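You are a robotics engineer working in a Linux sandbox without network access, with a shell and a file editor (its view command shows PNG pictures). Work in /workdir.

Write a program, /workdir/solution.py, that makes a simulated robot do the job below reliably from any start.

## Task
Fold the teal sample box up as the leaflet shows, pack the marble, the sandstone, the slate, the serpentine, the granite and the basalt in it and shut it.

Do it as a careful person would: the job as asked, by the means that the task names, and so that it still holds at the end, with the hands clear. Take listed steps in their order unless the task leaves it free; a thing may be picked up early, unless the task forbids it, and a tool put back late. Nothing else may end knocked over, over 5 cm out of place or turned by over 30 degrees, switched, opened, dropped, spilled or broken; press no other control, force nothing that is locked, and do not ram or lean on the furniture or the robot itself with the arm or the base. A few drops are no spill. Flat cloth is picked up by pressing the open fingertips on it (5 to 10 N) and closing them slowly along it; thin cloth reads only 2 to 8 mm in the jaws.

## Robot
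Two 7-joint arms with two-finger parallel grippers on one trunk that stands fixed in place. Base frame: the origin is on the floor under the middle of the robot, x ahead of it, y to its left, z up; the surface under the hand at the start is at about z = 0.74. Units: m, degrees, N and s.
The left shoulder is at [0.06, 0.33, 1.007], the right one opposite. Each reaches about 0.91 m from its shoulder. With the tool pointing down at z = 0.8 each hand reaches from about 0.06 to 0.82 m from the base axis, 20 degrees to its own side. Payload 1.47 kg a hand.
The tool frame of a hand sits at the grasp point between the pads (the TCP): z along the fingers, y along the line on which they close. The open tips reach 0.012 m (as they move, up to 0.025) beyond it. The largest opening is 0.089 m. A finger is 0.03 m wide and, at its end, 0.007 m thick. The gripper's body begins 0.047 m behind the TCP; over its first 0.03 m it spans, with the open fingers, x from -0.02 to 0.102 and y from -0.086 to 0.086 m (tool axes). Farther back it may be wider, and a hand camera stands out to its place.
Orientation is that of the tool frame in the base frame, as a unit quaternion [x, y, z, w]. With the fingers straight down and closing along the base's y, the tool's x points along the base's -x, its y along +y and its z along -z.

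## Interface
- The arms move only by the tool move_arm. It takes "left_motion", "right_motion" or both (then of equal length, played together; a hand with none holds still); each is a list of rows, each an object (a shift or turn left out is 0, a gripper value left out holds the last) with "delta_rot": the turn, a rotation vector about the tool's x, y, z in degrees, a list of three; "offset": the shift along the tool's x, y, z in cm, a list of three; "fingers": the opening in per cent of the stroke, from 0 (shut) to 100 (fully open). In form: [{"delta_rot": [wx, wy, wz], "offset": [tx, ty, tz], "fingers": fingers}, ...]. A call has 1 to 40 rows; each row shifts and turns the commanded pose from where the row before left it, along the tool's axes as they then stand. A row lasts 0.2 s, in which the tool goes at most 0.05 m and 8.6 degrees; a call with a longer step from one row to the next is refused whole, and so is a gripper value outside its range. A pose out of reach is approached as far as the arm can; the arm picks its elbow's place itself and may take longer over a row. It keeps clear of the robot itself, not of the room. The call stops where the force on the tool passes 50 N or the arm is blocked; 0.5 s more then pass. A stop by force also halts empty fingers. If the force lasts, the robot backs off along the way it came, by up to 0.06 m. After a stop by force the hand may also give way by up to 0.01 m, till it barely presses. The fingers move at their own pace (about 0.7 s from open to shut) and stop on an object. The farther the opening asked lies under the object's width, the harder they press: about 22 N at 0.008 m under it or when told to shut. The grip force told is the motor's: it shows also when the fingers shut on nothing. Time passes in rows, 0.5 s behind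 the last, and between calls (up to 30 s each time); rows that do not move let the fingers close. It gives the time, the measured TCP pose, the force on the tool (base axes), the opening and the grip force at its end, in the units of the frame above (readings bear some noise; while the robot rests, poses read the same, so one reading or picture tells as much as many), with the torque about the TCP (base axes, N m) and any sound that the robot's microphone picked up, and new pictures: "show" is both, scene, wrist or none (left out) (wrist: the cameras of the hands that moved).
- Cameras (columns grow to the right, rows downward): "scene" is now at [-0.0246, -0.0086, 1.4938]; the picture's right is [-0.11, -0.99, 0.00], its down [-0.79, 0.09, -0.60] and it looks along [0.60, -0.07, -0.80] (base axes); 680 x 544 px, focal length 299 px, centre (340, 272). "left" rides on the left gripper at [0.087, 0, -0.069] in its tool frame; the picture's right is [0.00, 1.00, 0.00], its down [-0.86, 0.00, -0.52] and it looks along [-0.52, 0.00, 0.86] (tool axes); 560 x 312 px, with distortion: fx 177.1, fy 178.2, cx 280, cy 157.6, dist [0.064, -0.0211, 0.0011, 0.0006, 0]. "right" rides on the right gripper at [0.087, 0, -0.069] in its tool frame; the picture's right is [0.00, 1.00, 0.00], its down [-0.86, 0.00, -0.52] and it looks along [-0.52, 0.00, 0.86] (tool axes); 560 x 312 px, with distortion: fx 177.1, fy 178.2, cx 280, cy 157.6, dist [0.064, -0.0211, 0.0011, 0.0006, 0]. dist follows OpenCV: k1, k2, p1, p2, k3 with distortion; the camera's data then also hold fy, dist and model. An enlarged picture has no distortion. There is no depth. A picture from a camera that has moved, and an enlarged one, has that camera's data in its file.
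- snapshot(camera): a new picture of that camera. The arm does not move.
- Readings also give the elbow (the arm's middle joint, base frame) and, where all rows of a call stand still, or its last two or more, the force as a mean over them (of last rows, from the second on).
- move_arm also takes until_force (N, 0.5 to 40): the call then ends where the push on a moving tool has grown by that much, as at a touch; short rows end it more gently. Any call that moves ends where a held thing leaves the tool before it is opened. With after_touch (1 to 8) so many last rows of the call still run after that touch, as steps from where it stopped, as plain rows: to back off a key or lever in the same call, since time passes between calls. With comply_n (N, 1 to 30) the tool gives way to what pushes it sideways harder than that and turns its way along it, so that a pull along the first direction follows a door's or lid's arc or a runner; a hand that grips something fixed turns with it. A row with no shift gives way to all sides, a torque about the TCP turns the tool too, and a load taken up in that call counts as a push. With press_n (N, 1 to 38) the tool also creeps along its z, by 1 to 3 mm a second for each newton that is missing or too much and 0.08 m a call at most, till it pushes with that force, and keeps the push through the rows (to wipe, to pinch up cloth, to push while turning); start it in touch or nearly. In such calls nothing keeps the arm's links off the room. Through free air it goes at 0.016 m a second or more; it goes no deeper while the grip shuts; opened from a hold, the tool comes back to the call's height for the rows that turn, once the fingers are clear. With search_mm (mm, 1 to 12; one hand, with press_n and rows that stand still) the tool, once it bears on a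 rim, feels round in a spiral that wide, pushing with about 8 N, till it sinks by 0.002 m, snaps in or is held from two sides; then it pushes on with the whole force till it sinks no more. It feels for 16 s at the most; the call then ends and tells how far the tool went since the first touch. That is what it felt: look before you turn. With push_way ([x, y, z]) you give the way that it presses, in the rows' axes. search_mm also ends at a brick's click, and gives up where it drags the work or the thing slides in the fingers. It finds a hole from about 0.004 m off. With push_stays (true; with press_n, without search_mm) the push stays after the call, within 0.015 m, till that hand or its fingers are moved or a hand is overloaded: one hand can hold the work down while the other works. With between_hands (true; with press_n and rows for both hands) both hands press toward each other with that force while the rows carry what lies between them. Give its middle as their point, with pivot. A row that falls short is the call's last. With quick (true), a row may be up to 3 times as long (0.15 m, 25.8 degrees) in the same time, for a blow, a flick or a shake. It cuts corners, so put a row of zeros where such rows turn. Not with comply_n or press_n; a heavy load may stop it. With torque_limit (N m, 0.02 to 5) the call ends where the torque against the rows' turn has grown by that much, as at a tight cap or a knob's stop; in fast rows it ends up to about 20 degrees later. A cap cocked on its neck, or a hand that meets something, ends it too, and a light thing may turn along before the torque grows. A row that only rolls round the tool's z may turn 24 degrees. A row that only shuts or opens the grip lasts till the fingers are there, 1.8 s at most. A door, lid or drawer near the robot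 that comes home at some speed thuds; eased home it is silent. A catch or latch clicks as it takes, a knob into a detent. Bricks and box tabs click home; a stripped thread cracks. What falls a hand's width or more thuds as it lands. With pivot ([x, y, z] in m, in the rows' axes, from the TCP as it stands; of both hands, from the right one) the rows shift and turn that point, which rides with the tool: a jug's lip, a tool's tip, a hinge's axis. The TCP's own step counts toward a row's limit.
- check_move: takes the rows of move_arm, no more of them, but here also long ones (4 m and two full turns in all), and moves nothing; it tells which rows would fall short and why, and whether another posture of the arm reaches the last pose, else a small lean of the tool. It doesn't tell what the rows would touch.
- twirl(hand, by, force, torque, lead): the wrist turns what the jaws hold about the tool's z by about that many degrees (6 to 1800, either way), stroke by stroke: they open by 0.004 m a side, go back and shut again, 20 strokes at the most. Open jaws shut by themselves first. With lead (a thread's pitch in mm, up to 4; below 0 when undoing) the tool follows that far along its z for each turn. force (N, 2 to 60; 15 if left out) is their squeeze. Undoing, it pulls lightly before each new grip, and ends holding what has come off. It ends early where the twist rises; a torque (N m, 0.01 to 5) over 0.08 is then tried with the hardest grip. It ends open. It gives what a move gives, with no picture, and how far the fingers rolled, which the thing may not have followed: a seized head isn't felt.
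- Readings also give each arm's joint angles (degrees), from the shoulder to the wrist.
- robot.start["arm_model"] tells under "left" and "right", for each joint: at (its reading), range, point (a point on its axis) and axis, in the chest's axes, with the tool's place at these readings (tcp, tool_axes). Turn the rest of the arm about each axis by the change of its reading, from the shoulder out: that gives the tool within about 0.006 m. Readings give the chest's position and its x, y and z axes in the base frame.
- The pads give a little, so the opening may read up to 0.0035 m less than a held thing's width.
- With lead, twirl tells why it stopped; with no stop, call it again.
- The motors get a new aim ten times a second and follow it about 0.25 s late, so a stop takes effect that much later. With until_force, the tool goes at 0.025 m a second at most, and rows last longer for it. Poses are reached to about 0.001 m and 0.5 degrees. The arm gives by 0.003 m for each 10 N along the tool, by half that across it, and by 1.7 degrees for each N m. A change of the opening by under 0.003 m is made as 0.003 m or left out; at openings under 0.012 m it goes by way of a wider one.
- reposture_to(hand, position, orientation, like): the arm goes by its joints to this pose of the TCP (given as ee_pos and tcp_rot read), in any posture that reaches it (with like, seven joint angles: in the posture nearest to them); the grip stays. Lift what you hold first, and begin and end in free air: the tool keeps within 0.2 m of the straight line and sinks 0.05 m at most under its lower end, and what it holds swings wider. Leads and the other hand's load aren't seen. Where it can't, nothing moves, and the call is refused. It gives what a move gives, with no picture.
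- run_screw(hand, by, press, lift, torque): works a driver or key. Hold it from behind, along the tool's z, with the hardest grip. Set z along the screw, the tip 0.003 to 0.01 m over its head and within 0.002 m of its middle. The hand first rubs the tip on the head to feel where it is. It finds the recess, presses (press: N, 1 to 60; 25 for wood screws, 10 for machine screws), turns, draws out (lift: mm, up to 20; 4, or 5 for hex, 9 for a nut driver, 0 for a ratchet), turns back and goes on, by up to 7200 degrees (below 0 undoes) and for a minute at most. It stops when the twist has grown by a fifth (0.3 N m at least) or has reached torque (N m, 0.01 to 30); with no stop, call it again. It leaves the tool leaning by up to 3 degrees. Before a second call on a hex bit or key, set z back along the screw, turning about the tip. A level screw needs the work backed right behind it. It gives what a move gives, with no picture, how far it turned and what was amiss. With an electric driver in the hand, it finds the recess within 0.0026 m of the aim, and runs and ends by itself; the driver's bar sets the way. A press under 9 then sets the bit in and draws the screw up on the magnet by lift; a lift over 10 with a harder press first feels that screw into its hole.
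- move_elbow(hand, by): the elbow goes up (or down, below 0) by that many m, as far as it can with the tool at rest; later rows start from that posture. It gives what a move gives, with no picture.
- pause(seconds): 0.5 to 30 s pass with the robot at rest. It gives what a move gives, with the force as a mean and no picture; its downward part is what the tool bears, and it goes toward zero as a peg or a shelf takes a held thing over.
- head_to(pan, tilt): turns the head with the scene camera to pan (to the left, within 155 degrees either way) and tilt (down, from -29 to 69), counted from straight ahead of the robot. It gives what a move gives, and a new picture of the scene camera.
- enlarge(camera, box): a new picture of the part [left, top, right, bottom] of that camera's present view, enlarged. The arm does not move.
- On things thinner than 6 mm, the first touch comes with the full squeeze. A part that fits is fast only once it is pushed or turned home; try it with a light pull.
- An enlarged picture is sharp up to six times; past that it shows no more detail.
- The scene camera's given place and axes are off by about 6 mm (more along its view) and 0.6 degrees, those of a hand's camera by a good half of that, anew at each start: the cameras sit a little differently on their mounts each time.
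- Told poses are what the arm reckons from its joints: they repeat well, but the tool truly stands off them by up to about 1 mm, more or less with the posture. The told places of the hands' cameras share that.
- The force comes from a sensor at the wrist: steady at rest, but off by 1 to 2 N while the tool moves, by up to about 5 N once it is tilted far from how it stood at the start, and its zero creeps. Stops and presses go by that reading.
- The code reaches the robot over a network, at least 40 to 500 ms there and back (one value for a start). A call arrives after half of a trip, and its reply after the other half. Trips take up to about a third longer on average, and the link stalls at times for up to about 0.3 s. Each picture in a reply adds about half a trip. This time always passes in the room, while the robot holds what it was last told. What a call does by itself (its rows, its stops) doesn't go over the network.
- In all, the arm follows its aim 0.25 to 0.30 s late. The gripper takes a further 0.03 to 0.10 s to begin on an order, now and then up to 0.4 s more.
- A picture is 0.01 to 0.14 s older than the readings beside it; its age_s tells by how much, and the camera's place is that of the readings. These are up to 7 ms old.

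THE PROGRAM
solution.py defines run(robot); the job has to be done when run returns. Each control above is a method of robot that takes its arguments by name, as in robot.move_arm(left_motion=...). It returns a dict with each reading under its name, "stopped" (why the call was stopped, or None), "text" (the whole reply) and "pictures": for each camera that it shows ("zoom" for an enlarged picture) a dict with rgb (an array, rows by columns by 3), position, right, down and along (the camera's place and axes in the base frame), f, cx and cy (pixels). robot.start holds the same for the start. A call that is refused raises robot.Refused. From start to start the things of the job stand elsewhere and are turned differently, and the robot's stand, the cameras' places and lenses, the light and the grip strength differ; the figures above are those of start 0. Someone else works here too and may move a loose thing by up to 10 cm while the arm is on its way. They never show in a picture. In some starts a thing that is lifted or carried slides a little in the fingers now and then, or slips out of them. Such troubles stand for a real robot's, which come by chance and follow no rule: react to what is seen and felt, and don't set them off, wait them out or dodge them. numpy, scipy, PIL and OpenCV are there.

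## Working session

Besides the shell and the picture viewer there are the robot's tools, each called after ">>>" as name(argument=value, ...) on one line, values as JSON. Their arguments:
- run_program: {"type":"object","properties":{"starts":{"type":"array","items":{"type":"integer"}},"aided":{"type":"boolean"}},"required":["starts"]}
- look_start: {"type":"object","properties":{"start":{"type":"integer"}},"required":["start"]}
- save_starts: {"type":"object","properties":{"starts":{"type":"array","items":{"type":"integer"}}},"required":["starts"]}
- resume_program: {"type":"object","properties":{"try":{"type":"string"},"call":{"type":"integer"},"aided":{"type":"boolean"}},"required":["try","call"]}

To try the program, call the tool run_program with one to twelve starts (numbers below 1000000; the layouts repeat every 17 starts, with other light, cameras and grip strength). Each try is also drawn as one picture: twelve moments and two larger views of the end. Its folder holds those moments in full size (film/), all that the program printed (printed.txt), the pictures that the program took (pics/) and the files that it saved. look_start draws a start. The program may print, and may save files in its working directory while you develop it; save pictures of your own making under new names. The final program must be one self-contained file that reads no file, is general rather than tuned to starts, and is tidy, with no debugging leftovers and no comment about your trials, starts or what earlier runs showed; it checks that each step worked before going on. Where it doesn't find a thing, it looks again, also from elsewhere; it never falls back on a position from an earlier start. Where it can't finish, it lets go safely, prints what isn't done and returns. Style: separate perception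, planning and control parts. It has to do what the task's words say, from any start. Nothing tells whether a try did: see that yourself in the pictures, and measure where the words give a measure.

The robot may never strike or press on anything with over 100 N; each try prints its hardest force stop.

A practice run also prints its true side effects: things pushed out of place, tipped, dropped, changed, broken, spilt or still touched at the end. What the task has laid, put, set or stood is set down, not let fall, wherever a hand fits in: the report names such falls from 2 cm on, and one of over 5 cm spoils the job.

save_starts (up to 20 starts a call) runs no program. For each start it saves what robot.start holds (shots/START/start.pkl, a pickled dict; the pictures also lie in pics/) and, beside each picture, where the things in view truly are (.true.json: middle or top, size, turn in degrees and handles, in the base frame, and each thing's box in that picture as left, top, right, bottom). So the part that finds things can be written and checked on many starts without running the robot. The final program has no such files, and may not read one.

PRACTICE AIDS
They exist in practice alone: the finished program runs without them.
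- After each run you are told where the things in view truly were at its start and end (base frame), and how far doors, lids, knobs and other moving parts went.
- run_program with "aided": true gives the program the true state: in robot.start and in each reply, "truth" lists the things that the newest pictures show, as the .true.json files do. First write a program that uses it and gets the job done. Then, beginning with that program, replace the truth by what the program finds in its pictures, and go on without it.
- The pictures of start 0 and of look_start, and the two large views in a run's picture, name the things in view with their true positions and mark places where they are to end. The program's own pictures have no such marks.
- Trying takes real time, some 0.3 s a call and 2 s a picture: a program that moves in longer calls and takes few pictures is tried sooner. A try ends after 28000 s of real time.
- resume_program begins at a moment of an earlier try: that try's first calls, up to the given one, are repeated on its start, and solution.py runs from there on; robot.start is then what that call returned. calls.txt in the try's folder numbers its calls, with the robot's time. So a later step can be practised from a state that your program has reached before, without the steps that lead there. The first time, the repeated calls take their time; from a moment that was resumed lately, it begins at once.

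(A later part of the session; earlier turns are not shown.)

View /workdir/runs/064_start1007/film.png

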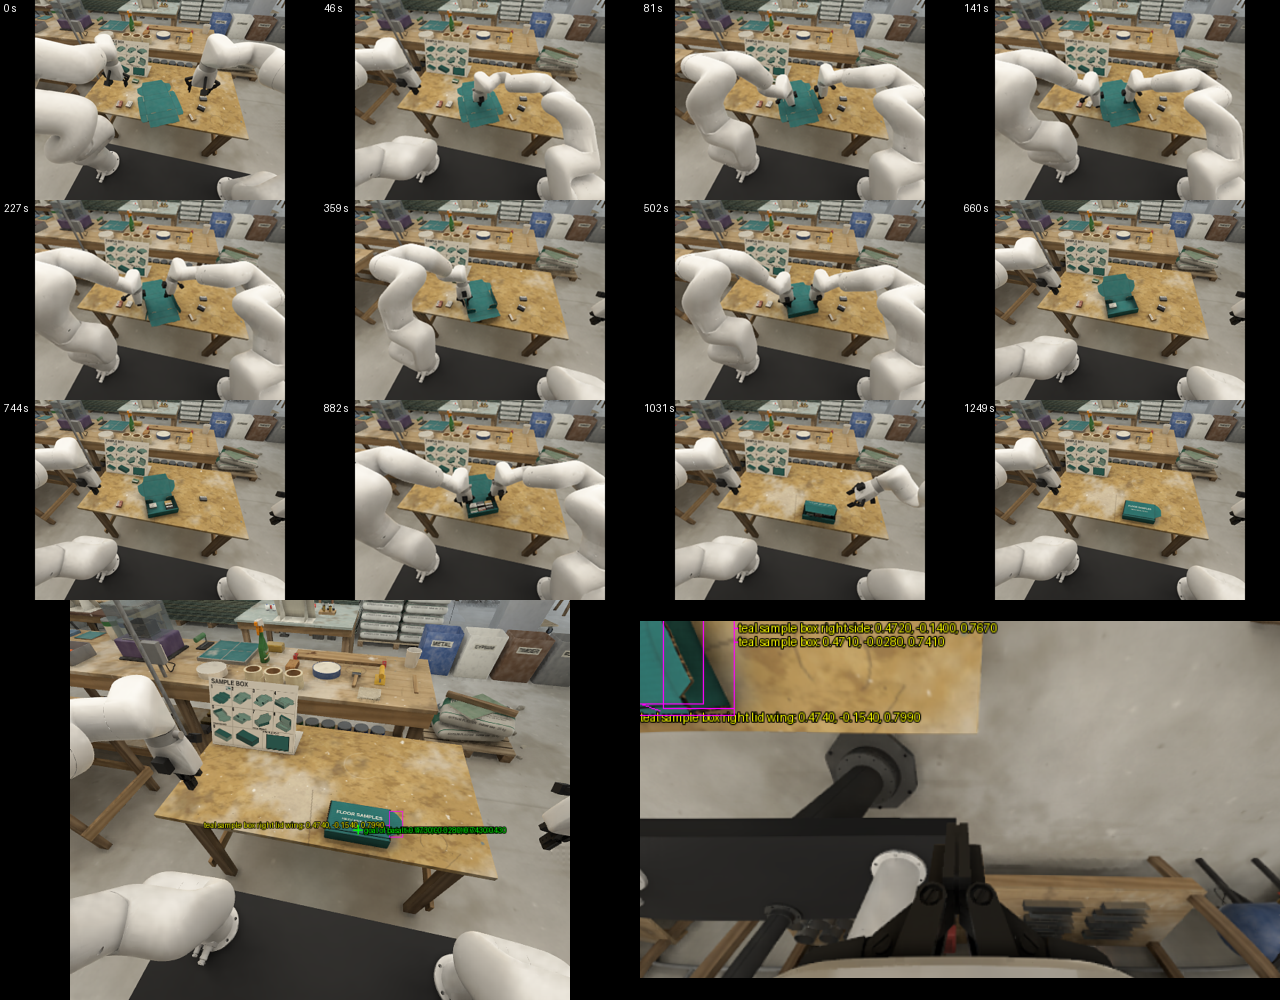

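```bash
cd /workdir; cat dev/lg.sh; sed -n '370,402p' runs/064_start1007/log.txt | cut -c1-220; echo; sed -n '1,75p' runs/064_start1005/log.txt | cut -c1-220; ls runs/064_start1007/pics | tail -32
```

```text
#!/bin/bash
# lg.sh run [from [to]] : digest, or the full log between two call numbers
f=/workdir/runs/$1/log.txt
if [ -z "$2" ]; then grep "LOOK\|==\|STONES\|CHECK\|##\|STOP" $f | grep -v "as was asked\|setting the .* aside\|held thing left" | sed -e 's/ tilt0//' -e 's/ | .* ##/ ##/' | cut -c1-190
else awk -v a=$2 -v b=${3:-9999} '{n=substr($1,2)+0; if(n>=a&&n<=b)print}' $f | grep -v " park \|paus" | sed 's/ move / /' | cut -c1-200; fi
[463] == lowering the wings into the box (649s)
[464] move approach | l13 [206.9 112.6 163.2] F[ 0.1 -0.5 -0.4] g69.2 | r13 [ 207.7 -112.3  163.4] F[ 1.3  0.  -1.2] g69.2
[466] move guide_wings | l12 [208.  113.2 108.4] F[-0.1 -0.4 -0.1] g69.2 | r12 [ 208.2 -113.1  108.8] F[ 1.   0.1 -0.4] g69.2
[467] move guide_wings | l13 [ 76.3 109.9 135.8] F[ 0.8 -0.2 -0.3] g63.3 | r13 [  76.6 -109.5  135.7] F[ 1.1 -0.3 -0.4] g63.3
[468] move guide_wings | l27 [ -6.2 104.6  84.3] F[-0.1  3.4  2.3] g41.7 | r27 [  -6.1 -104.9   84.1] F[ 1.5 -2.8  1.9] g40.9
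[469] paus wait
[470] move guide_wings | l11 [ 35.8 113.1 125.9] F[-0.2 -1.  -0.4] g70.3 | r11 [  36.1 -113.1  125.6] F[ 0.8  0.3 -1.2] g70.3
[471] move park | l2 [ 35.1 112.9 200. ] F[-0.1 -0.1 -0.4] g70.3
[472] move park | r2 [  35.7 -112.8  199.6] F[ 1.8  0.  -1.6] g70.3
[473] move park | l10 [-117.6  498.1  234.7] F[ 0.  -0.2  0. ] g0.0
[475] move park | r8 [-112.3 -441.4  235.4] F[ 1.3 -0.1 -0.1] g0.0
[477] LOOK (471.2,-28.6,739.8,-0.2) sup0.85 fw=89 wt=84 iw=93 bw=90 lid=51 tf=61 ls=90 lfe=91 lbe=93 lw=88 rs=89 rfe=92 rbe=92 rw=94
[477] == shutting the lid (672s)
[478] move approach | r15 [   0.1 -149.8  109.5] F[ 2.1  0.3 -0.4] g88.8
[479] CHECK lid back wall=90.2>90.2/None lid=50.9>51.8/None tuck flap=60.7>60.7/None [-0.7 -2.5  0. ]
[480] move park | r3 [  -0.7 -147.8  204.8] F[ 1.8  0.3 -0.1] g88.8
[481] move park | r12 [-112.8 -438.6  235.4] F[ 1.4 -0.1 -0.4] g0.0
[483] move approach | l13 [104.6  19.9 149.7] F[-0.1 -0.3  0. ] g0.0
[485] move shut_lid | l26 [104.9  10.7  25.6] F[-0.2 -0.2 -0.1] g0.0
[486] move shut_lid | l4 [85.8 10.8 26. ] F[ 1.3 -0.3  0.2] g0.0
[487] move approach | r13 [-28.6  -9.9 175.2] F[ 1.4 -0.6 -0.2] g50.7
[488] move shut_lid | r11 [-23.9  -9.6 128.1] F[5.8 0.2 7.7] g52.4
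[489] move shut_lid | r34 [-35.5  -8.9  81.9] F[-0.  -0.3  1.3] g36.7 STOP stopped in row 17 (right hand): the held thing left the tool; the commanded pose is now the measured one
[490] move shut_lid | r18 [-52.3  -9.4  55.3] F[ 1.4 -1.7  4.2] g62.4
[491] paus wait
[492] move rise | r3 [-53.4 -10.5 159.8] F[ 1.4 -0.4 -0.4] g61.9
[493] move shut_lid | l8 [105.4  20.8 150.2] F[-0.1 -0.3  0. ] g0.0
[494] move park | l1 [105.2  21.  158. ] F[-0.1 -0.6  0. ] g0.0
[495] move park | r1 [-53.2 -10.  162.4] F[ 1.5 -0.4 -0.4] g61.9
[496] move park | l12 [-108.6  501.8  235.9] F[-0.  -0.7 -0.1] g0.0
[498] move park | r12 [-111.7 -437.4  234.4] F[ 1.2 -0.3 -0.4] g0.0
[500] LOOK (472.7,-28.6,739.8,0.1) sup0.71 fw=89 wt=84 iw=93 bw=92 lid=42 tf=89 ls=91 lfe=91 lbe=93 lw=94 rs=91 rfe=92 rbe=92 rw=85
[501] move approach | r14 [  -0.4 -149.4  110.4] F[1.5 0.5 0.2] g88.8

[27] LOOK (506.3,28.0,739.9,5.5) sup0.99
[29] STONES marb[474.  373.1] sand[ 598.6 -197.6] slat[ 422.1 -238.8] serp[574.7 302.3] gran[405.7 228.1] basa[ 372.  -325.1]
[29] == folding the right side (36s)
[30] move approach | l14 [-0.1 43.9 61.1] F[-0.3 -0.1  0.1] g0.0 | r14 [   0.  -182.8   60. ] F[ 0.   0.1 -0.1] g0.0
[32] move fold_side | l11 [ 0.3 44.5 10.8] F[0.  0.  0.2] g0.0 | r11 [   0.3 -182.9    9.1] F[0.  0.  0.1] g0.0
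[33] move bear | l8 [ 1.2 43.7  5.2] F[-7.6  3.7 21.8] g0.0
[34] move fold_side | l7 [ 1.1 43.8  5.4] F[-2.6  1.2 21.4] g0.0
[35] move fold_side | r2 [  -0.5 -183.1    4.5] F[-0.2  0.   0. ] g0.0
[36] move fold_side | r5 [  -0.3 -183.1   -0.2] F[ 0.   0.  -0.1] g0.0 STOP stopped in row 5 (right hand): the force on the tool changed by as much as was asked; the commanded pose now l
[37] move lift_edge | r4 [  -0.  -180.    -0.3] F[-0.  -0.3  0.2] g0.0
[38] move bear | r7 [   0.4 -176.8   -0.3] F[ -2.1 -13.5   4.9] g0.0
[39] move lift_edge | r16 [   0.4 -166.8   28.7] F[ -1.6 -12.9   4.2] g0.0
[40] move lift_edge | r5 [  -0.1 -180.6   27.7] F[-0.1  0.1  0. ] g0.0
[41] move fold_side | r25 [   0.3 -128.4   38.1] F[ 0.   0.  -0.1] g0.0
[42] move fold_side | r13 [ -0.1 -91.6  19.4] F[-0.  -0.3 -0.1] g0.0
[43] paus wait
[44] move fold_side | r11 [  -0.1 -155.9   41.9] F[0.  0.2 0.1] g0.0
[45] move rise | l3 [-2.9 46.9 86.5] F[-0.2  0.1  0.2] g0.0
[46] move park | l1 [ -2.3  46.6 100.7] F[-0.  -0.1  0.3] g0.0
[47] move park | r2 [  -0.4 -155.4   99.4] F[ 0.1 -0.  -0.4] g0.0
[48] move park | l13 [-102.1  452.4  236.1] F[-0.3  0.3  0.1] g0.0
[50] move park | r11 [-193.5 -480.   235.6] F[ 0.1 -0.   0. ] g0.0
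[52] LOOK (507.3,30.2,739.9,5.5) sup0.99 rs=14
[54] STONES marb[474.  373.1] sand[ 598.6 -197.6] slat[ 422.1 -238.8] serp[574.7 302.3] gran[405.7 228.1] basa[ 372.  -325.1]
[55] move approach | l14 [ 0.8 44.3 60.5] F[0. 0. 0.] g0.0 | r14 [   0.4 -183.3   60.8] F[-0.1  0.2  0.1] g0.0
[57] move fold_side | l11 [ 0.3 45.3  9.8] F[-0.1  0.1  0.1] g0.0 | r11 [   0.3 -183.6    9.8] F[ 0.1  0.1 -0.1] g0.0
[58] move bear | l8 [ 1.5 44.7  5.2] F[-7.5  3.4 22. ] g0.0
[59] move fold_side | l7 [ 1.6 44.6  5.3] F[-2.3  0.9 21.6] g0.0
[60] move fold_side | r2 [   0.3 -183.7    4.9] F[ 0.1 -0.  -0.1] g0.0
[61] move fold_side | r5 [  -0.1 -183.7   -0.4] F[ 0.1 -0.1 -0.2] g0.0 STOP stopped in row 5 (right hand): the force on the tool changed by as much as was asked; the commanded pose now l
[62] move lift_edge | r4 [  -0.1 -179.8   -0.3] F[ 0.2 -0.1  1.4] g0.0
[63] move bear | r7 [   0.5 -175.8   -0.4] F[  0.  -13.3   4.6] g0.0
[64] move lift_edge | r16 [   0.2 -156.8   27.5] F[ 0.1 -6.2  2.6] g0.0
[65] move lift_edge | r7 [  -0.1 -185.6   27.1] F[-0.1  0.   0. ] g0.0
[66] move fold_side | r25 [   0.6 -129.1   38.5] F[ 0.  -2.7  0.9] g0.0
[67] move fold_side | r13 [  0.3 -93.9  24.4] F[-6.6 -9.1 14.1] g0.0
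[68] paus wait
[69] move fold_side | r11 [  -0.3 -155.7   42.1] F[ 0.2 -0.  -0.3] g0.0
[70] move rise | l3 [-2.5 47.  86.7] F[ 0.2 -0.1  0.1] g0.0
[71] move park | l1 [ -2.   47.3 100. ] F[-0.1 -0.1 -0.4] g0.0
[72] move park | r2 [   0.1 -155.6  100.3] F[ 0.1 -0.2  0. ] g0.0
[73] move park | l13 [-103.3  451.6  234.1] F[-0.1  0.   0.2] g0.0
[75] move park | r11 [-196.3 -483.6  235.2] F[ 0.2  0.2 -0.1] g0.0
[77] LOOK (508.6,31.6,739.9,5.4) sup0.98 rs=88 rfe=-21 rbe=-17
[79] STONES marb[474.  373.1] sand[ 598.6 -197.6] slat[ 422.1 -238.8] serp[574.7 302.3] gran[405.7 228.1] basa[ 372.  -325.1]
[79] == folding the left side (133s)
[80] move approach | l13 [  0.5 183.8  59.9] F[0.2 0.1 0.2] g0.0 | r13 [ -0.1 -45.4  59.3] F[ 0.5 -0.1  0.1] g0.0
[82] move fold_side | l11 [  0.3 184.    9.7] F[0.  0.  0.1] g0.0 | r11 [  0.1 -45.8   9.6] F[0.3 0.1 0.2] g0.0
[83] move bear | r8 [  2.1 -45.    5. ] F[-6.6 -3.3 21. ] g0.0
[84] move fold_side | r7 [  2.2 -44.9   5.1] F[-1.8 -0.8 20.8] g0.0
[85] move fold_side | l2 [ -0.3 184.    4.6] F[-0.2 -0.1  0.2] g0.0
[86] move fold_side | l5 [  0.1 183.6  -0.3] F[0.2 0.1 0.1] g0.0 STOP stopped in row 5 (left hand): the force on the tool changed by as much as was asked; the commanded pose now li
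[87] move lift_edge | l4 [ -0.2 180.1  -0.2] F[0.2 0.2 0.2] g0.0
[88] move bear | l7 [  0.4 177.3   0.1] F[-1.  13.5  5.1] g0.0
[89] move lift_edge | l16 [  0.5 166.9  28.1] F[-1.  12.9  4.3] g0.0
[90] move lift_edge | l5 [ -0.4 181.7  28.1] F[-0.  -0.2  0.1] g0.0
[91] move fold_side | l25 [  1.  128.5  37.7] F[0.  0.1 0. ] g0.0
[92] move fold_side | l13 [ 0.6 91.1 19. ] F[ 0.1 -0.2  0. ] g0.0
[93] paus wait
[94] move fold_side | l11 [  0.5 155.2  41. ] F[-0.1 -0.1  0. ] g0.0
[95] move rise | r3 [ -2.  -48.1  85.4] F[0.  0.1 0.3] g0.0
[96] move park | l2 [  0.3 155.2  99. ] F[0.2 0.1 0. ] g0.0
[97] move park | r1 [ -1.4 -47.3  99.9] F[ 0.3 -0.3  0. ] g0.0
[98] move park | l12 [-107.5  448.9  235.7] F[ 0.1 -0.2  0.2] g0.0
[100] move park | r11 [-193.3 -484.3  236.2] F[ 0.5 -0.1 -0.3] g0.0
[102] LOOK (511.4,29.9,739.9,5.6) sup0.98 ls=11 rs=88 rfe=-21 rbe=-17
[104] STONES marb[474.  373.1] sand[ 598.6 -197.6] slat[ 422.1 -238.8] serp[574.7 302.3] gran[405.7 228.1] basa[ 372.  -325.1]
[105] move approach | l13 [  0.3 183.1  59.2] F[ 0.1 -0.2  0. ] g0.0 | r13 [  0.4 -44.8  60.3] F[ 0.4 -0.3 -0.2] g0.0
[107] move fold_side | l11 [ -0.2 184.    9.2] F[-0.1 -0.2  0.4] g0.0 | r11 [ -0.  -45.2   9.8] F[ 0.2 -0.1  0. ] g0.0
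[108] move bear | r8 [  1.5 -44.4   5. ] F[-7.7 -4.5 22.3] g0.0
[109] move fold_side | r7 [  1.5 -44.4   5.1] F[-1.8 -1.5 21. ] g0.0
[110] move fold_side | l2 [ -0.7 183.7   4.8] F[-0.1  0.   0.1] g0.0
[111] move fold_side | l5 [ -0.8 184.2  -0.2] F[-0.1  0.1  0.3] g0.0 STOP stopped in row 5 (left hand): the force on the tool changed by as much as was asked; the commanded pose now li
[112] move lift_edge | l4 [  0.1 179.3  -0.1] F[-0.  -0.3  0.8] g0.0
[113] move bear | l7 [  1.4 175.2  -0.3] F[-1.4 13.   5.1] g0.0
514_zoom.json
514_zoom.png
516_zoom.json
516_zoom.png
528_zoom.json
528_zoom.png
530_right.json
530_right.png
536_zoom.json
536_zoom.png
552_zoom.json
552_zoom.png
555_right.json
555_right.png
560_zoom.json
560_zoom.png
575_zoom.json
575_zoom.png
577_right.json
577_right.png
583_zoom.json
583_zoom.png
598_zoom.json
598_zoom.png
600_right.json
600_right.png
605_zoom.json
605_zoom.png
621_zoom.json
621_zoom.png
623_right.json
623_right.png
```

```bash
cd /workdir; sed -n '/def fold_side/,/def fold_ear/p' src_058/f_job.py; sed -n '/def side_strokes/,/def side_grip/p' src_058/d_plan.py; python3 dev/sum.py 058; for d in runs/058_start{19,20,23} runs/064_start10{03,06,11}; do echo $d; grep -m24 "lift_edge\|LOOK\|fold_side | .2[0-9]\|move bear | .7" $d/log.txt | cut -c1-120; done
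```

```text
    def fold_side(self, attempt, s):
        """One hand holds the floor down; the other lifts the side by its edge and bends it far over."""
        arms, box = self.arms, self.box
        u = side_place(box, s, self.obstacles())
        self.make_room([side_finger(box, s, u, SIDE_EDGE + 5, 0)])
        self.approach({-s: floor_hold(box, -s, u, 60), s: side_finger(box, s, u, SIDE_EDGE + 5, 60)})
        arms.descend({-s: [floor_hold(box, -s, u, 9)], s: [side_finger(box, s, u, SIDE_EDGE + 5, 9)]})
        arms.bear(-s, 22, -UP)
        relieved = arms.aim[-s]._replace(place=arms.aim[-s].place + arms.force(-s) * (0.5, 0.5, 0))
        arms.press(-s, 22, -UP, [between(arms.aim[-s], relieved, min(1, k / 5)) for k in range(1, 8)], push_stays=True)
        arms.move(s, [side_finger(box, s, u, SIDE_EDGE + 5, 4)], 4)
        if not arms.move(s, [side_finger(box, s, u, SIDE_EDGE + 5, -5)], 2, until_force=3):
            raise Trouble("the finger did not reach the table")
        table, edge = arms.tip(s, box)[2], SIDE_EDGE
        if box.folds[HAND[s] + " side"] < 10:
            edge = self.lift_edge(s, u, table, 11 + attempt)
        up, over, back = side_strokes(box, s, u, edge, table, 155 + 3 * attempt)
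        arms.move(s, up, 6)
        arms.move(s, over, 4)
        arms.wait(5 + 2 * attempt)
        arms.move(s, back, 8)
        arms.trail = []
        arms.rise(-s, box.origin[2] + 100)

    def lift_edge(self, s, u, table, newtons):
        """Pushes on the cut edge and carries it up by friction, which leaves it standing off the table. Tells its v."""
        arms, box = self.arms, self.box
        inward = -s * box.axes[:, 1]
        arms.move(s, [side_finger(box, s, u, SIDE_EDGE + 2, table - 0.3)], 2)
        arms.bear(s, newtons, inward, 7)
        edge = s * arms.tip(s, box, -FINGER_HALF)[1]
        if abs(edge - SIDE_EDGE) > 6:
            raise Trouble("the side's edge is not where it was seen")
        arms.aim[s] = side_finger(box, s, u, edge, table)
        arms.press(s, newtons, inward, edge_arc(box, s, u, edge, table))
        arms.aim[s] = arms.aim[s]._replace(place=arms.aim[s].place + 4 * inward)
        arms.move(s, [side_finger(box, s, u, edge + 8, arms.tip(s, box)[2])], 5)
        arms.resync(s)
        return edge

    def fold_ear(self, attempt, s, end):
def side_strokes(box, s, u, edge, table, top):
    """From under the lifted edge to upright, on to the top angle, and back."""
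    hinge = SIDE_HINGE + edge - SIDE_EDGE

    def against(angle, radius):
        return side_finger(box, s, u, hinge + radius * cos(angle) + 1.5 * sin(angle),
                           table + 1.5 + radius * sin(angle) - 1.5 * cos(angle))

    up = [side_finger(box, s, u, hinge + 55, table + 1.5)] + [
        side_finger(box, s, u, hinge + 51 * cos(angle) + 1.5 * sin(angle), table + 1.5 + 48 * (sin(angle) - sin(14)))
        for angle in range(14, 91, 4)]
    over = [against(angle, 40) for angle in np.linspace(100, top, 12)]
    back = [against(angle, 41) for angle in np.linspace(top - 10, 90, 7)] + [side_finger(box, s, u, 140, 42)]
    return up, over, back


def side_grip(box, s, u, w, lean):
058_start19 minsup 0.77 | 117:front wallx2; 406:shutting lidx2 |
058_start20 minsup 0.75 | 392:shutting lidx2 |
058_start23 minsup 0.74 | 215:sandstone asidex1; 233:slate asidex1; 427:shutting lidx2 |
058_start24 minsup 0.81 | 54:left sidex2; 227:sandstone asidex1; 420:shutting lidx4 |
058_start27 minsup 0.9 | 215:serpentine asidex1 |
058_start28 minsup 0.84 |  |
058_start29 minsup 0.91 | 29:right sidex2; 240:slate asidex1 |
058_start30 minsup 0.79 | 225:sandstone asidex1 |
058_start32 minsup 0.8 | 117:front wallx2 |
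058_start33 minsup 0.94 | 29:right sidex4 |
runs/058_start19
[27] LOOK (505.9,27.9,741.3,5.1) sup0.99
[37] move lift_edge | r2 [   0.7 -180.    -0.3] F[-0.5 -1.3  1.7] g0.0
[38] move bear | r7 [  -0.  -177.    -0.1] F[ -2.5 -10.6   5.4] g0.0
[39] move lift_edge | r16 [   0.2 -168.3   27.4] F[ -1.2 -10.    2.2] g0.0
[40] move lift_edge | r5 [  -0.  -182.    27.5] F[-0.3 -0.2  0.2] g0.0
[41] move fold_side | r25 [   0.4 -127.4   38.2] F[-0.4 -2.5  0.7] g0.0
[52] LOOK (506.6,29.1,741.3,5.2) sup0.98 rs=85 rfe=-13 rbe=-13
[62] move lift_edge | l2 [  0.5 181.1  -1.4] F[0.4 0.7 1.5] g0.0
[63] move bear | l7 [ -0.2 177.5  -1.2] F[-1.6 11.7  5.3] g0.0
[64] move lift_edge | l16 [ -0.3 168.6  26.4] F[-0.4  9.4  1.6] g0.0
[65] move lift_edge | l5 [  0.5 183.3  27. ] F[ 0.3 -0.2 -0.1] g0.0
[66] move fold_side | l25 [  0.3 129.   37.2] F[1.  2.9 0.7] g0.0
[77] LOOK (509.2,28.0,741.3,5.2) sup0.97 ls=85 lfe=-14 lbe=-14 rs=85 rfe=-13 rbe=-13
[96] LOOK (510.2,27.4,741.3,4.9) sup0.96 ls=85 lfe=93 lbe=-14 rs=85 rfe=-13 rbe=-13
[115] LOOK (509.6,27.1,741.3,4.7) sup0.96 ls=86 lfe=93 lbe=-14 rs=85 rfe=93 rbe=-13
[129] LOOK (510.1,26.4,741.3,4.6) sup0.95 fw=13 ls=85 lfe=92 lbe=-14 rs=85 rfe=92 rbe=-13
[143] LOOK (512.0,25.8,741.3,4.0) sup0.95 fw=26 ls=85 lfe=92 lbe=-14 rs=85 rfe=92 rbe=-13
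[174] LOOK (513.9,27.0,741.3,3.2) sup0.92 fw=88 wt=84 iw=93 ls=89 lfe=92 lbe=-14 rs=89 rfe=92 rbe=-13
[189] LOOK (439.1,22.8,741.3,3.1) sup0.96 fw=88 wt=84 iw=93 ls=89 lfe=92 lbe=-14 rs=89 rfe=92 rbe=-13
[208] LOOK (439.6,22.3,741.3,2.8) sup0.96 fw=88 wt=84 iw=93 ls=89 lfe=92 lbe=94 rs=90 rfe=92 rbe=-13
[227] LOOK (439.4,22.7,741.3,2.8) sup0.97 fw=88 wt=84 iw=93 ls=90 lfe=92 lbe=94 rs=90 rfe=92 rbe=94
[241] LOOK (441.9,23.1,741.3,2.8) sup0.96 fw=88 wt=84 iw=93 bw=37 ls=89 lfe=92 lbe=93 rs=90 rfe=92 rbe=93
[259] LOOK (441.8,24.4,741.3,2.8) sup0.96 fw=88 wt=84 iw=93 bw=37 ls=89 lfe=92 lbe=93 rs=90 rfe=92 rbe=93
[277] LOOK (441.9,23.5,741.3,2.7) sup0.96 fw=88 wt=84 iw=93 bw=37 ls=89 lfe=92 lbe=93 rs=89 rfe=92 rbe=93
runs/058_start20
[27] LOOK (549.3,-16.0,739.7,10.1) sup0.99
[37] move lift_edge | r2 [   0.3 -180.1   -0.5] F[ 0.1 -0.5  1.1] g0.0
[38] move bear | r7 [   0.3 -178.    -0.3] F[ -1.7 -10.6   3. ] g0.0
[39] move lift_edge | r16 [   0.3 -169.1   28.2] F[-1.2 -9.7  1.8] g0.0
[40] move lift_edge | r5 [  -0.1 -180.8   28. ] F[-0.1  0.2 -0.4] g0.0
[41] move fold_side | r25 [   0.8 -130.1   38.6] F[ 0.3 -2.5  1.1] g0.0
[52] LOOK (550.6,-15.2,739.7,10.2) sup0.98 rs=85 rfe=-13 rbe=-13
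[62] move lift_edge | l2 [ -9.5 180.4   0.2] F[0.4 1.1 1.8] g0.0
[63] move bear | l7 [ -9.3 177.2   0.1] F[-2.5 10.5  5.9] g0.0
[64] move lift_edge | l16 [ -9.  169.8  26.3] F[-0.6 10.   1.5] g0.0
[65] move lift_edge | l4 [-10.2 182.   28.2] F[-0.1 -0.1  0. ] g0.0
[66] move fold_side | l25 [ -9.  127.9  38.8] F[0.9 2.6 1.1] g0.0
[77] LOOK (553.0,-15.4,739.7,10.0) sup0.96 ls=85 lfe=-16 lbe=-14 rs=85 rfe=-13 rbe=-13
[96] LOOK (553.7,-15.1,739.7,9.6) sup0.95 ls=85 lfe=93 lbe=-14 rs=85 rfe=-13 rbe=-13
[115] LOOK (553.9,-15.3,739.7,9.5) sup0.96 ls=86 lfe=92 lbe=-14 rs=85 rfe=92 rbe=-13
[129] LOOK (553.4,-15.9,739.7,9.3) sup0.95 fw=24 ls=86 lfe=91 lbe=-14 rs=84 rfe=91 rbe=-13
[160] LOOK (555.9,-14.7,739.7,8.5) sup0.88 fw=92 wt=84 iw=93 ls=89 lfe=91 lbe=-14 rs=89 rfe=91 rbe=-13
[175] LOOK (466.6,-27.8,739.7,8.4) sup0.89 fw=92 wt=84 iw=93 ls=89 lfe=91 lbe=-14 rs=89 rfe=91 rbe=-13
[194] LOOK (467.0,-27.7,739.7,8.1) sup0.90 fw=92 wt=84 iw=93 ls=89 lfe=91 lbe=94 rs=89 rfe=91 rbe=-13
[213] LOOK (466.6,-26.5,739.7,8.1) sup0.90 fw=92 wt=84 iw=93 ls=90 lfe=91 lbe=94 rs=89 rfe=91 rbe=94
[227] LOOK (469.1,-25.1,739.7,8.2) sup0.90 fw=92 wt=84 iw=93 bw=38 ls=90 lfe=91 lbe=93 rs=89 rfe=91 rbe=93
[245] LOOK (469.3,-25.2,739.7,8.2) sup0.89 fw=92 wt=84 iw=93 bw=38 ls=90 lfe=91 lbe=93 rs=89 rfe=91 rbe=93
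[263] LOOK (469.4,-25.8,739.7,8.2) sup0.90 fw=92 wt=84 iw=93 bw=38 ls=90 lfe=91 lbe=93 rs=89 rfe=91 rbe=93
[281] LOOK (469.6,-26.0,739.7,8.2) sup0.89 fw=92 wt=84 iw=93 bw=38 ls=90 lfe=91 lbe=93 rs=89 rfe=91 rbe=93
runs/058_start23
[27] LOOK (498.2,54.1,740.3,-21.8) sup0.99
[37] move lift_edge | r2 [   1.3 -179.9   -0.6] F[0.  0.2 0.3] g0.0
[38] move bear | r7 [   1.4 -176.2   -0.5] F[ -0.7 -11.1   7.4] g0.0
[39] move lift_edge | r16 [   0.6 -167.7   26.2] F[-0.1 -9.8  1.6] g0.0
[40] move lift_edge | r5 [   0.6 -182.4   27.5] F[ 0.2 -0.2  0.3] g0.0
[41] move fold_side | r25 [  -0.5 -126.9   37.9] F[ 0.6 -2.6  0.9] g0.0
[52] LOOK (499.1,55.5,740.3,-21.9) sup0.96 rs=86 rfe=-11 rbe=-16
[62] move lift_edge | l2 [  0.5 181.5  -1.5] F[-0.5  0.5  1.6] g0.0
[63] move bear | l7 [  0.  179.8  -1.2] F[ 0.9 10.7  0.8] g0.0
[64] move lift_edge | l16 [ -0.3 170.1  28.4] F[-1.7  9.1  2.3] g0.0
[65] move lift_edge | l5 [  0.6 184.8  26.8] F[-0.2 -0.6  0.1] g0.0
[66] move fold_side | l25 [  0.5 130.9  37.6] F[0.6 2.5 0.9] g0.0
[77] LOOK (500.6,55.7,740.3,-21.8) sup0.95 ls=85 lfe=-13 lbe=-12 rs=86 rfe=-11 rbe=-17
[96] LOOK (500.4,55.0,740.3,-21.9) sup0.93 ls=85 lfe=95 lbe=-12 rs=86 rfe=-11 rbe=-16
[115] LOOK (499.7,54.4,740.3,-22.0) sup0.93 ls=86 lfe=94 lbe=-12 rs=85 rfe=95 rbe=-16
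[129] LOOK (499.0,53.9,740.3,-21.9) sup0.94 fw=25 ls=86 lfe=93 lbe=-12 rs=87 rfe=93 rbe=-17
[160] LOOK (501.7,52.1,740.3,-21.7) sup0.95 fw=90 wt=84 iw=93 ls=90 lfe=93 lbe=-12 rs=88 rfe=93 rbe=-17
[175] LOOK (483.5,59.0,740.3,-21.8) sup0.95 fw=90 wt=84 iw=93 ls=90 lfe=93 lbe=-13 rs=89 rfe=93 rbe=-17
[194] LOOK (483.6,58.8,740.3,-21.9) sup0.95 fw=90 wt=84 iw=93 ls=90 lfe=93 lbe=94 rs=89 rfe=93 rbe=-17
[213] LOOK (483.1,58.5,740.3,-22.0) sup0.94 fw=90 wt=84 iw=93 ls=91 lfe=93 lbe=94 rs=89 rfe=93 rbe=96
[231] LOOK (483.1,58.5,740.3,-22.0) sup0.94 fw=90 wt=84 iw=93 lid=2 ls=91 lfe=93 lbe=94 rs=89 rfe=93 rbe=96
[249] LOOK (483.2,58.6,740.3,-22.0) sup0.95 fw=90 wt=84 iw=93 lid=2 ls=91 lfe=93 lbe=94 rs=89 rfe=93 rbe=96
[263] LOOK (484.6,57.7,740.3,-21.9) sup0.94 fw=90 wt=84 iw=93 bw=38 ls=91 lfe=93 lbe=93 rs=89 rfe=93 rbe=95
[281] LOOK (484.6,57.6,740.3,-21.9) sup0.95 fw=90 wt=84 iw=93 bw=38 ls=90 lfe=93 lbe=93 rs=89 rfe=93 rbe=94
runs/064_start1003
[27] LOOK (528.6,-87.9,740.0,6.3) sup0.98
[37] move lift_edge | r4 [   0.4 -180.1   -0.2] F[-0.  -0.1  0. ] g0.0
[38] move bear | r7 [   0.7 -176.9   -0.3] F[ -0.3 -13.5   1.7] g0.0
[39] move lift_edge | r16 [   0.4 -166.4   29.9] F[ -2.9 -11.8   4. ] g0.0
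[40] move lift_edge | r5 [   0.2 -180.5   27.7] F[-0.1  0.2  0. ] g0.0
[41] move fold_side | r25 [   0.5 -129.8   38.9] F[-0.5 -2.6  0.8] g0.0
[52] LOOK (530.3,-85.9,740.0,6.1) sup0.97 rs=85 rfe=-13 rbe=-13
[62] move lift_edge | l4 [ -0.1 180.   -0.7] F[0.  0.1 0.4] g0.0
[63] move bear | l7 [  1.5 176.1  -0.4] F[-3.2 13.7  6.3] g0.0
[64] move lift_edge | l16 [  1.5 166.5  26.4] F[-2.1 13.2  3.6] g0.0
[65] move lift_edge | l5 [ -1.6 180.7  28.2] F[ 0.2  0.2 -0.1] g0.0
[66] move fold_side | l25 [  0.6 128.2  36.9] F[0.2 0.5 0. ] g0.0
[77] LOOK (533.3,-88.3,740.0,6.0) sup0.96 ls=9 rs=85 rfe=-13 rbe=-13
[87] move lift_edge | l4 [  0.9 179.3  -0.5] F[ 0.2  0.6 -0.2] g0.0
[88] move bear | l7 [  1.4 175.6  -0.8] F[-2.4 13.   6. ] g0.0
[89] move lift_edge | l16 [  2.3 156.9  28.9] F[0.2 7.7 3.8] g0.0
[90] move lift_edge | l7 [ -1.1 186.   27.4] F[-0.1  0.2 -0.1] g0.0
[91] move fold_side | l25 [  0.1 129.5  39.1] F[0.3 2.8 1. ] g0.0
[102] LOOK (536.1,-90.3,740.0,5.7) sup0.94 ls=86 lfe=-16 lbe=-14 rs=85 rfe=-13 rbe=-13
[121] LOOK (536.7,-90.3,740.0,5.4) sup0.94 ls=86 lfe=93 lbe=-14 rs=85 rfe=-13 rbe=-13
[140] LOOK (536.5,-90.0,740.0,5.2) sup0.94 ls=86 lfe=92 lbe=-14 rs=84 rfe=92 rbe=-13
[154] LOOK (536.9,-89.5,740.0,5.1) sup0.93 fw=25 ls=87 lfe=91 lbe=-14 rs=83 rfe=91 rbe=-13
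[185] LOOK (539.4,-89.3,740.0,4.3) sup0.88 fw=92 wt=84 iw=93 ls=88 lfe=91 lbe=-14 rs=89 rfe=91 rbe=-13
[200] LOOK (409.7,-98.9,740.0,4.3) sup0.88 fw=91 wt=84 iw=93 ls=89 lfe=91 lbe=-15 rs=90 rfe=91 rbe=-13
runs/064_start1006
[27] LOOK (550.2,-15.5,740.0,10.5) sup0.99
[37] move lift_edge | r4 [   0.4 -180.2   -0.2] F[ 0.1 -0.1  0.2] g0.0
[38] move bear | r7 [   1.1 -176.8   -0.1] F[ -0.2 -13.4   2.3] g0.0
[39] move lift_edge | r16 [   0.9 -166.5   29.7] F[ -1.  -12.4   3.7] g0.0
[40] move lift_edge | r5 [   0.3 -179.1   28.2] F[ 0.2 -0.  -0.2] g0.0
[41] move fold_side | r25 [  -0.5 -129.7   37.9] F[-0.5 -2.9  0.8] g0.0
[52] LOOK (551.4,-13.0,740.0,10.5) sup0.98 rs=84 rfe=-11 rbe=-10
[62] move lift_edge | l4 [ -9.6 180.   -0.5] F[-0.2  0.5  1.3] g0.0
[63] move bear | l7 [ -9.  176.7  -0.5] F[-2.9 13.4  7. ] g0.0
[64] move lift_edge | l16 [ -9.3 166.8  27.1] F[-0.9 12.5  4.1] g0.0
[65] move lift_edge | l5 [-10.8 181.2  27.6] F[0.4 0.2 1. ] g0.0
[66] move fold_side | l25 [ -7.  124.2  50.8] F[-7.1  4.1 23.2] g0.0
[77] LOOK (555.4,-16.3,740.0,10.1) sup0.97 ls=84 lfe=-11 lbe=-8 rs=84 rfe=-11 rbe=-10
[96] LOOK (554.4,-15.8,740.0,10.4) sup0.96 ls=83 lfe=93 lbe=-8 rs=84 rfe=-10 rbe=-10
[115] LOOK (554.6,-15.4,740.0,10.4) sup0.97 ls=84 lfe=92 lbe=-8 rs=83 rfe=93 rbe=-10
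[129] LOOK (555.3,-16.3,740.0,10.6) sup0.96 fw=24 ls=85 lfe=92 lbe=-8 rs=83 rfe=92 rbe=-10
[160] LOOK (559.5,-15.4,740.0,10.6) sup0.92 fw=91 wt=84 iw=93 ls=88 lfe=92 lbe=-10 rs=89 rfe=92 rbe=-10
[175] LOOK (466.1,-33.3,740.0,10.6) sup0.94 fw=91 wt=84 iw=93 ls=89 lfe=92 lbe=-10 rs=90 rfe=92 rbe=-10
[194] LOOK (465.3,-33.8,740.0,10.8) sup0.95 fw=90 wt=84 iw=93 ls=90 lfe=92 lbe=94 rs=90 rfe=92 rbe=-10
[213] LOOK (465.4,-33.8,740.0,10.9) sup0.95 fw=90 wt=84 iw=93 ls=90 lfe=92 lbe=94 rs=90 rfe=92 rbe=94
[227] LOOK (468.5,-33.0,740.0,11.3) sup0.94 fw=89 wt=84 iw=93 bw=38 ls=90 lfe=92 lbe=93 rs=90 rfe=92 rbe=93
[247] LOOK (468.5,-32.7,740.0,11.3) sup0.95 fw=89 wt=84 iw=93 bw=39 ls=90 lfe=92 lbe=92 rs=90 rfe=92 rbe=92
[267] LOOK (468.6,-32.8,740.0,11.3) sup0.95 fw=88 wt=84 iw=93 bw=39 ls=90 lfe=92 lbe=92 rs=90 rfe=92 rbe=93
[287] LOOK (468.5,-33.6,740.0,11.5) sup0.95 fw=88 wt=84 iw=93 bw=39 ls=91 lfe=92 lbe=92 rs=89 rfe=92 rbe=93
runs/064_start1011
[27] LOOK (586.7,40.1,739.7,25.3) sup0.99
[37] move lift_edge | r4 [  -0.2 -181.    -0.3] F[ 0.2 -0.1  0.5] g0.0
[38] move bear | r7 [  -0.3 -177.4    0.2] F[  0.4 -13.2   0.3] g0.0
[39] move lift_edge | r16 [  -1.  -166.3   30.7] F[ -1.8 -12.    4.2] g0.0
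[40] move lift_edge | r5 [   1.  -178.2   27.8] F[ 0.1 -0.  -0.5] g0.0
[41] move fold_side | r25 [   0.3 -129.1   39.1] F[ 0.8 -2.8  0.8] g0.0
[52] LOOK (587.2,41.0,739.7,25.0) sup0.98 rs=83 rfe=-8 rbe=-8
[62] move lift_edge | l4 [  0.5 179.7   0.7] F[-0.1 -0.   0.5] g0.0
[63] move bear | l7 [  1.7 176.1   0.9] F[-1.9 13.5  7.1] g0.0
[64] move lift_edge | l16 [  1.3 164.9  27.7] F[-1.4 13.6  3.8] g0.0
[65] move lift_edge | l6 [ -0.5 182.3  29. ] F[-0.2 -0.5  0.1] g0.0
[66] move fold_side | l25 [  0.3 128.1  38.6] F[-0.4 -0.1  0. ] g0.0
[77] LOOK (591.3,37.9,739.7,25.1) sup0.98 ls=9 rs=83 rfe=-8 rbe=-8
[87] move lift_edge | l4 [  0.5 180.5   0.8] F[-0.2 -0.5  0.1] g0.0
[88] move bear | l7 [  1.6 175.    0.9] F[-2.4 14.3  7.7] g0.0
[89] move lift_edge | l16 [  1.6 158.8  29.4] F[-0.6  7.8  3.7] g0.0
[90] move lift_edge | l7 [ -0.9 185.8  29.3] F[-0.2  0.1 -0.1] g0.0
[91] move fold_side | l25 [  0.5 128.5  39.5] F[-0.1  2.9  1.1] g0.0
[102] LOOK (595.4,36.1,739.7,25.0) sup0.97 ls=88 lfe=-21 lbe=-19 rs=83 rfe=-8 rbe=-8
[121] LOOK (595.6,35.4,739.7,25.1) sup0.97 ls=86 lfe=93 lbe=-19 rs=84 rfe=-8 rbe=-8
[140] LOOK (595.5,35.3,739.7,24.8) sup0.96 ls=88 lfe=93 lbe=-20 rs=82 rfe=93 rbe=-8
[154] LOOK (596.4,34.1,739.7,24.7) sup0.96 fw=21 ls=88 lfe=92 lbe=-19 rs=82 rfe=92 rbe=-8
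[185] LOOK (599.5,34.2,739.7,24.2) sup0.96 fw=90 wt=84 iw=93 ls=88 lfe=92 lbe=-20 rs=89 rfe=92 rbe=-8
[200] LOOK (545.5,8.9,739.7,24.1) sup0.97 fw=90 wt=84 iw=93 ls=89 lfe=92 lbe=-20 rs=90 rfe=92 rbe=-8
```

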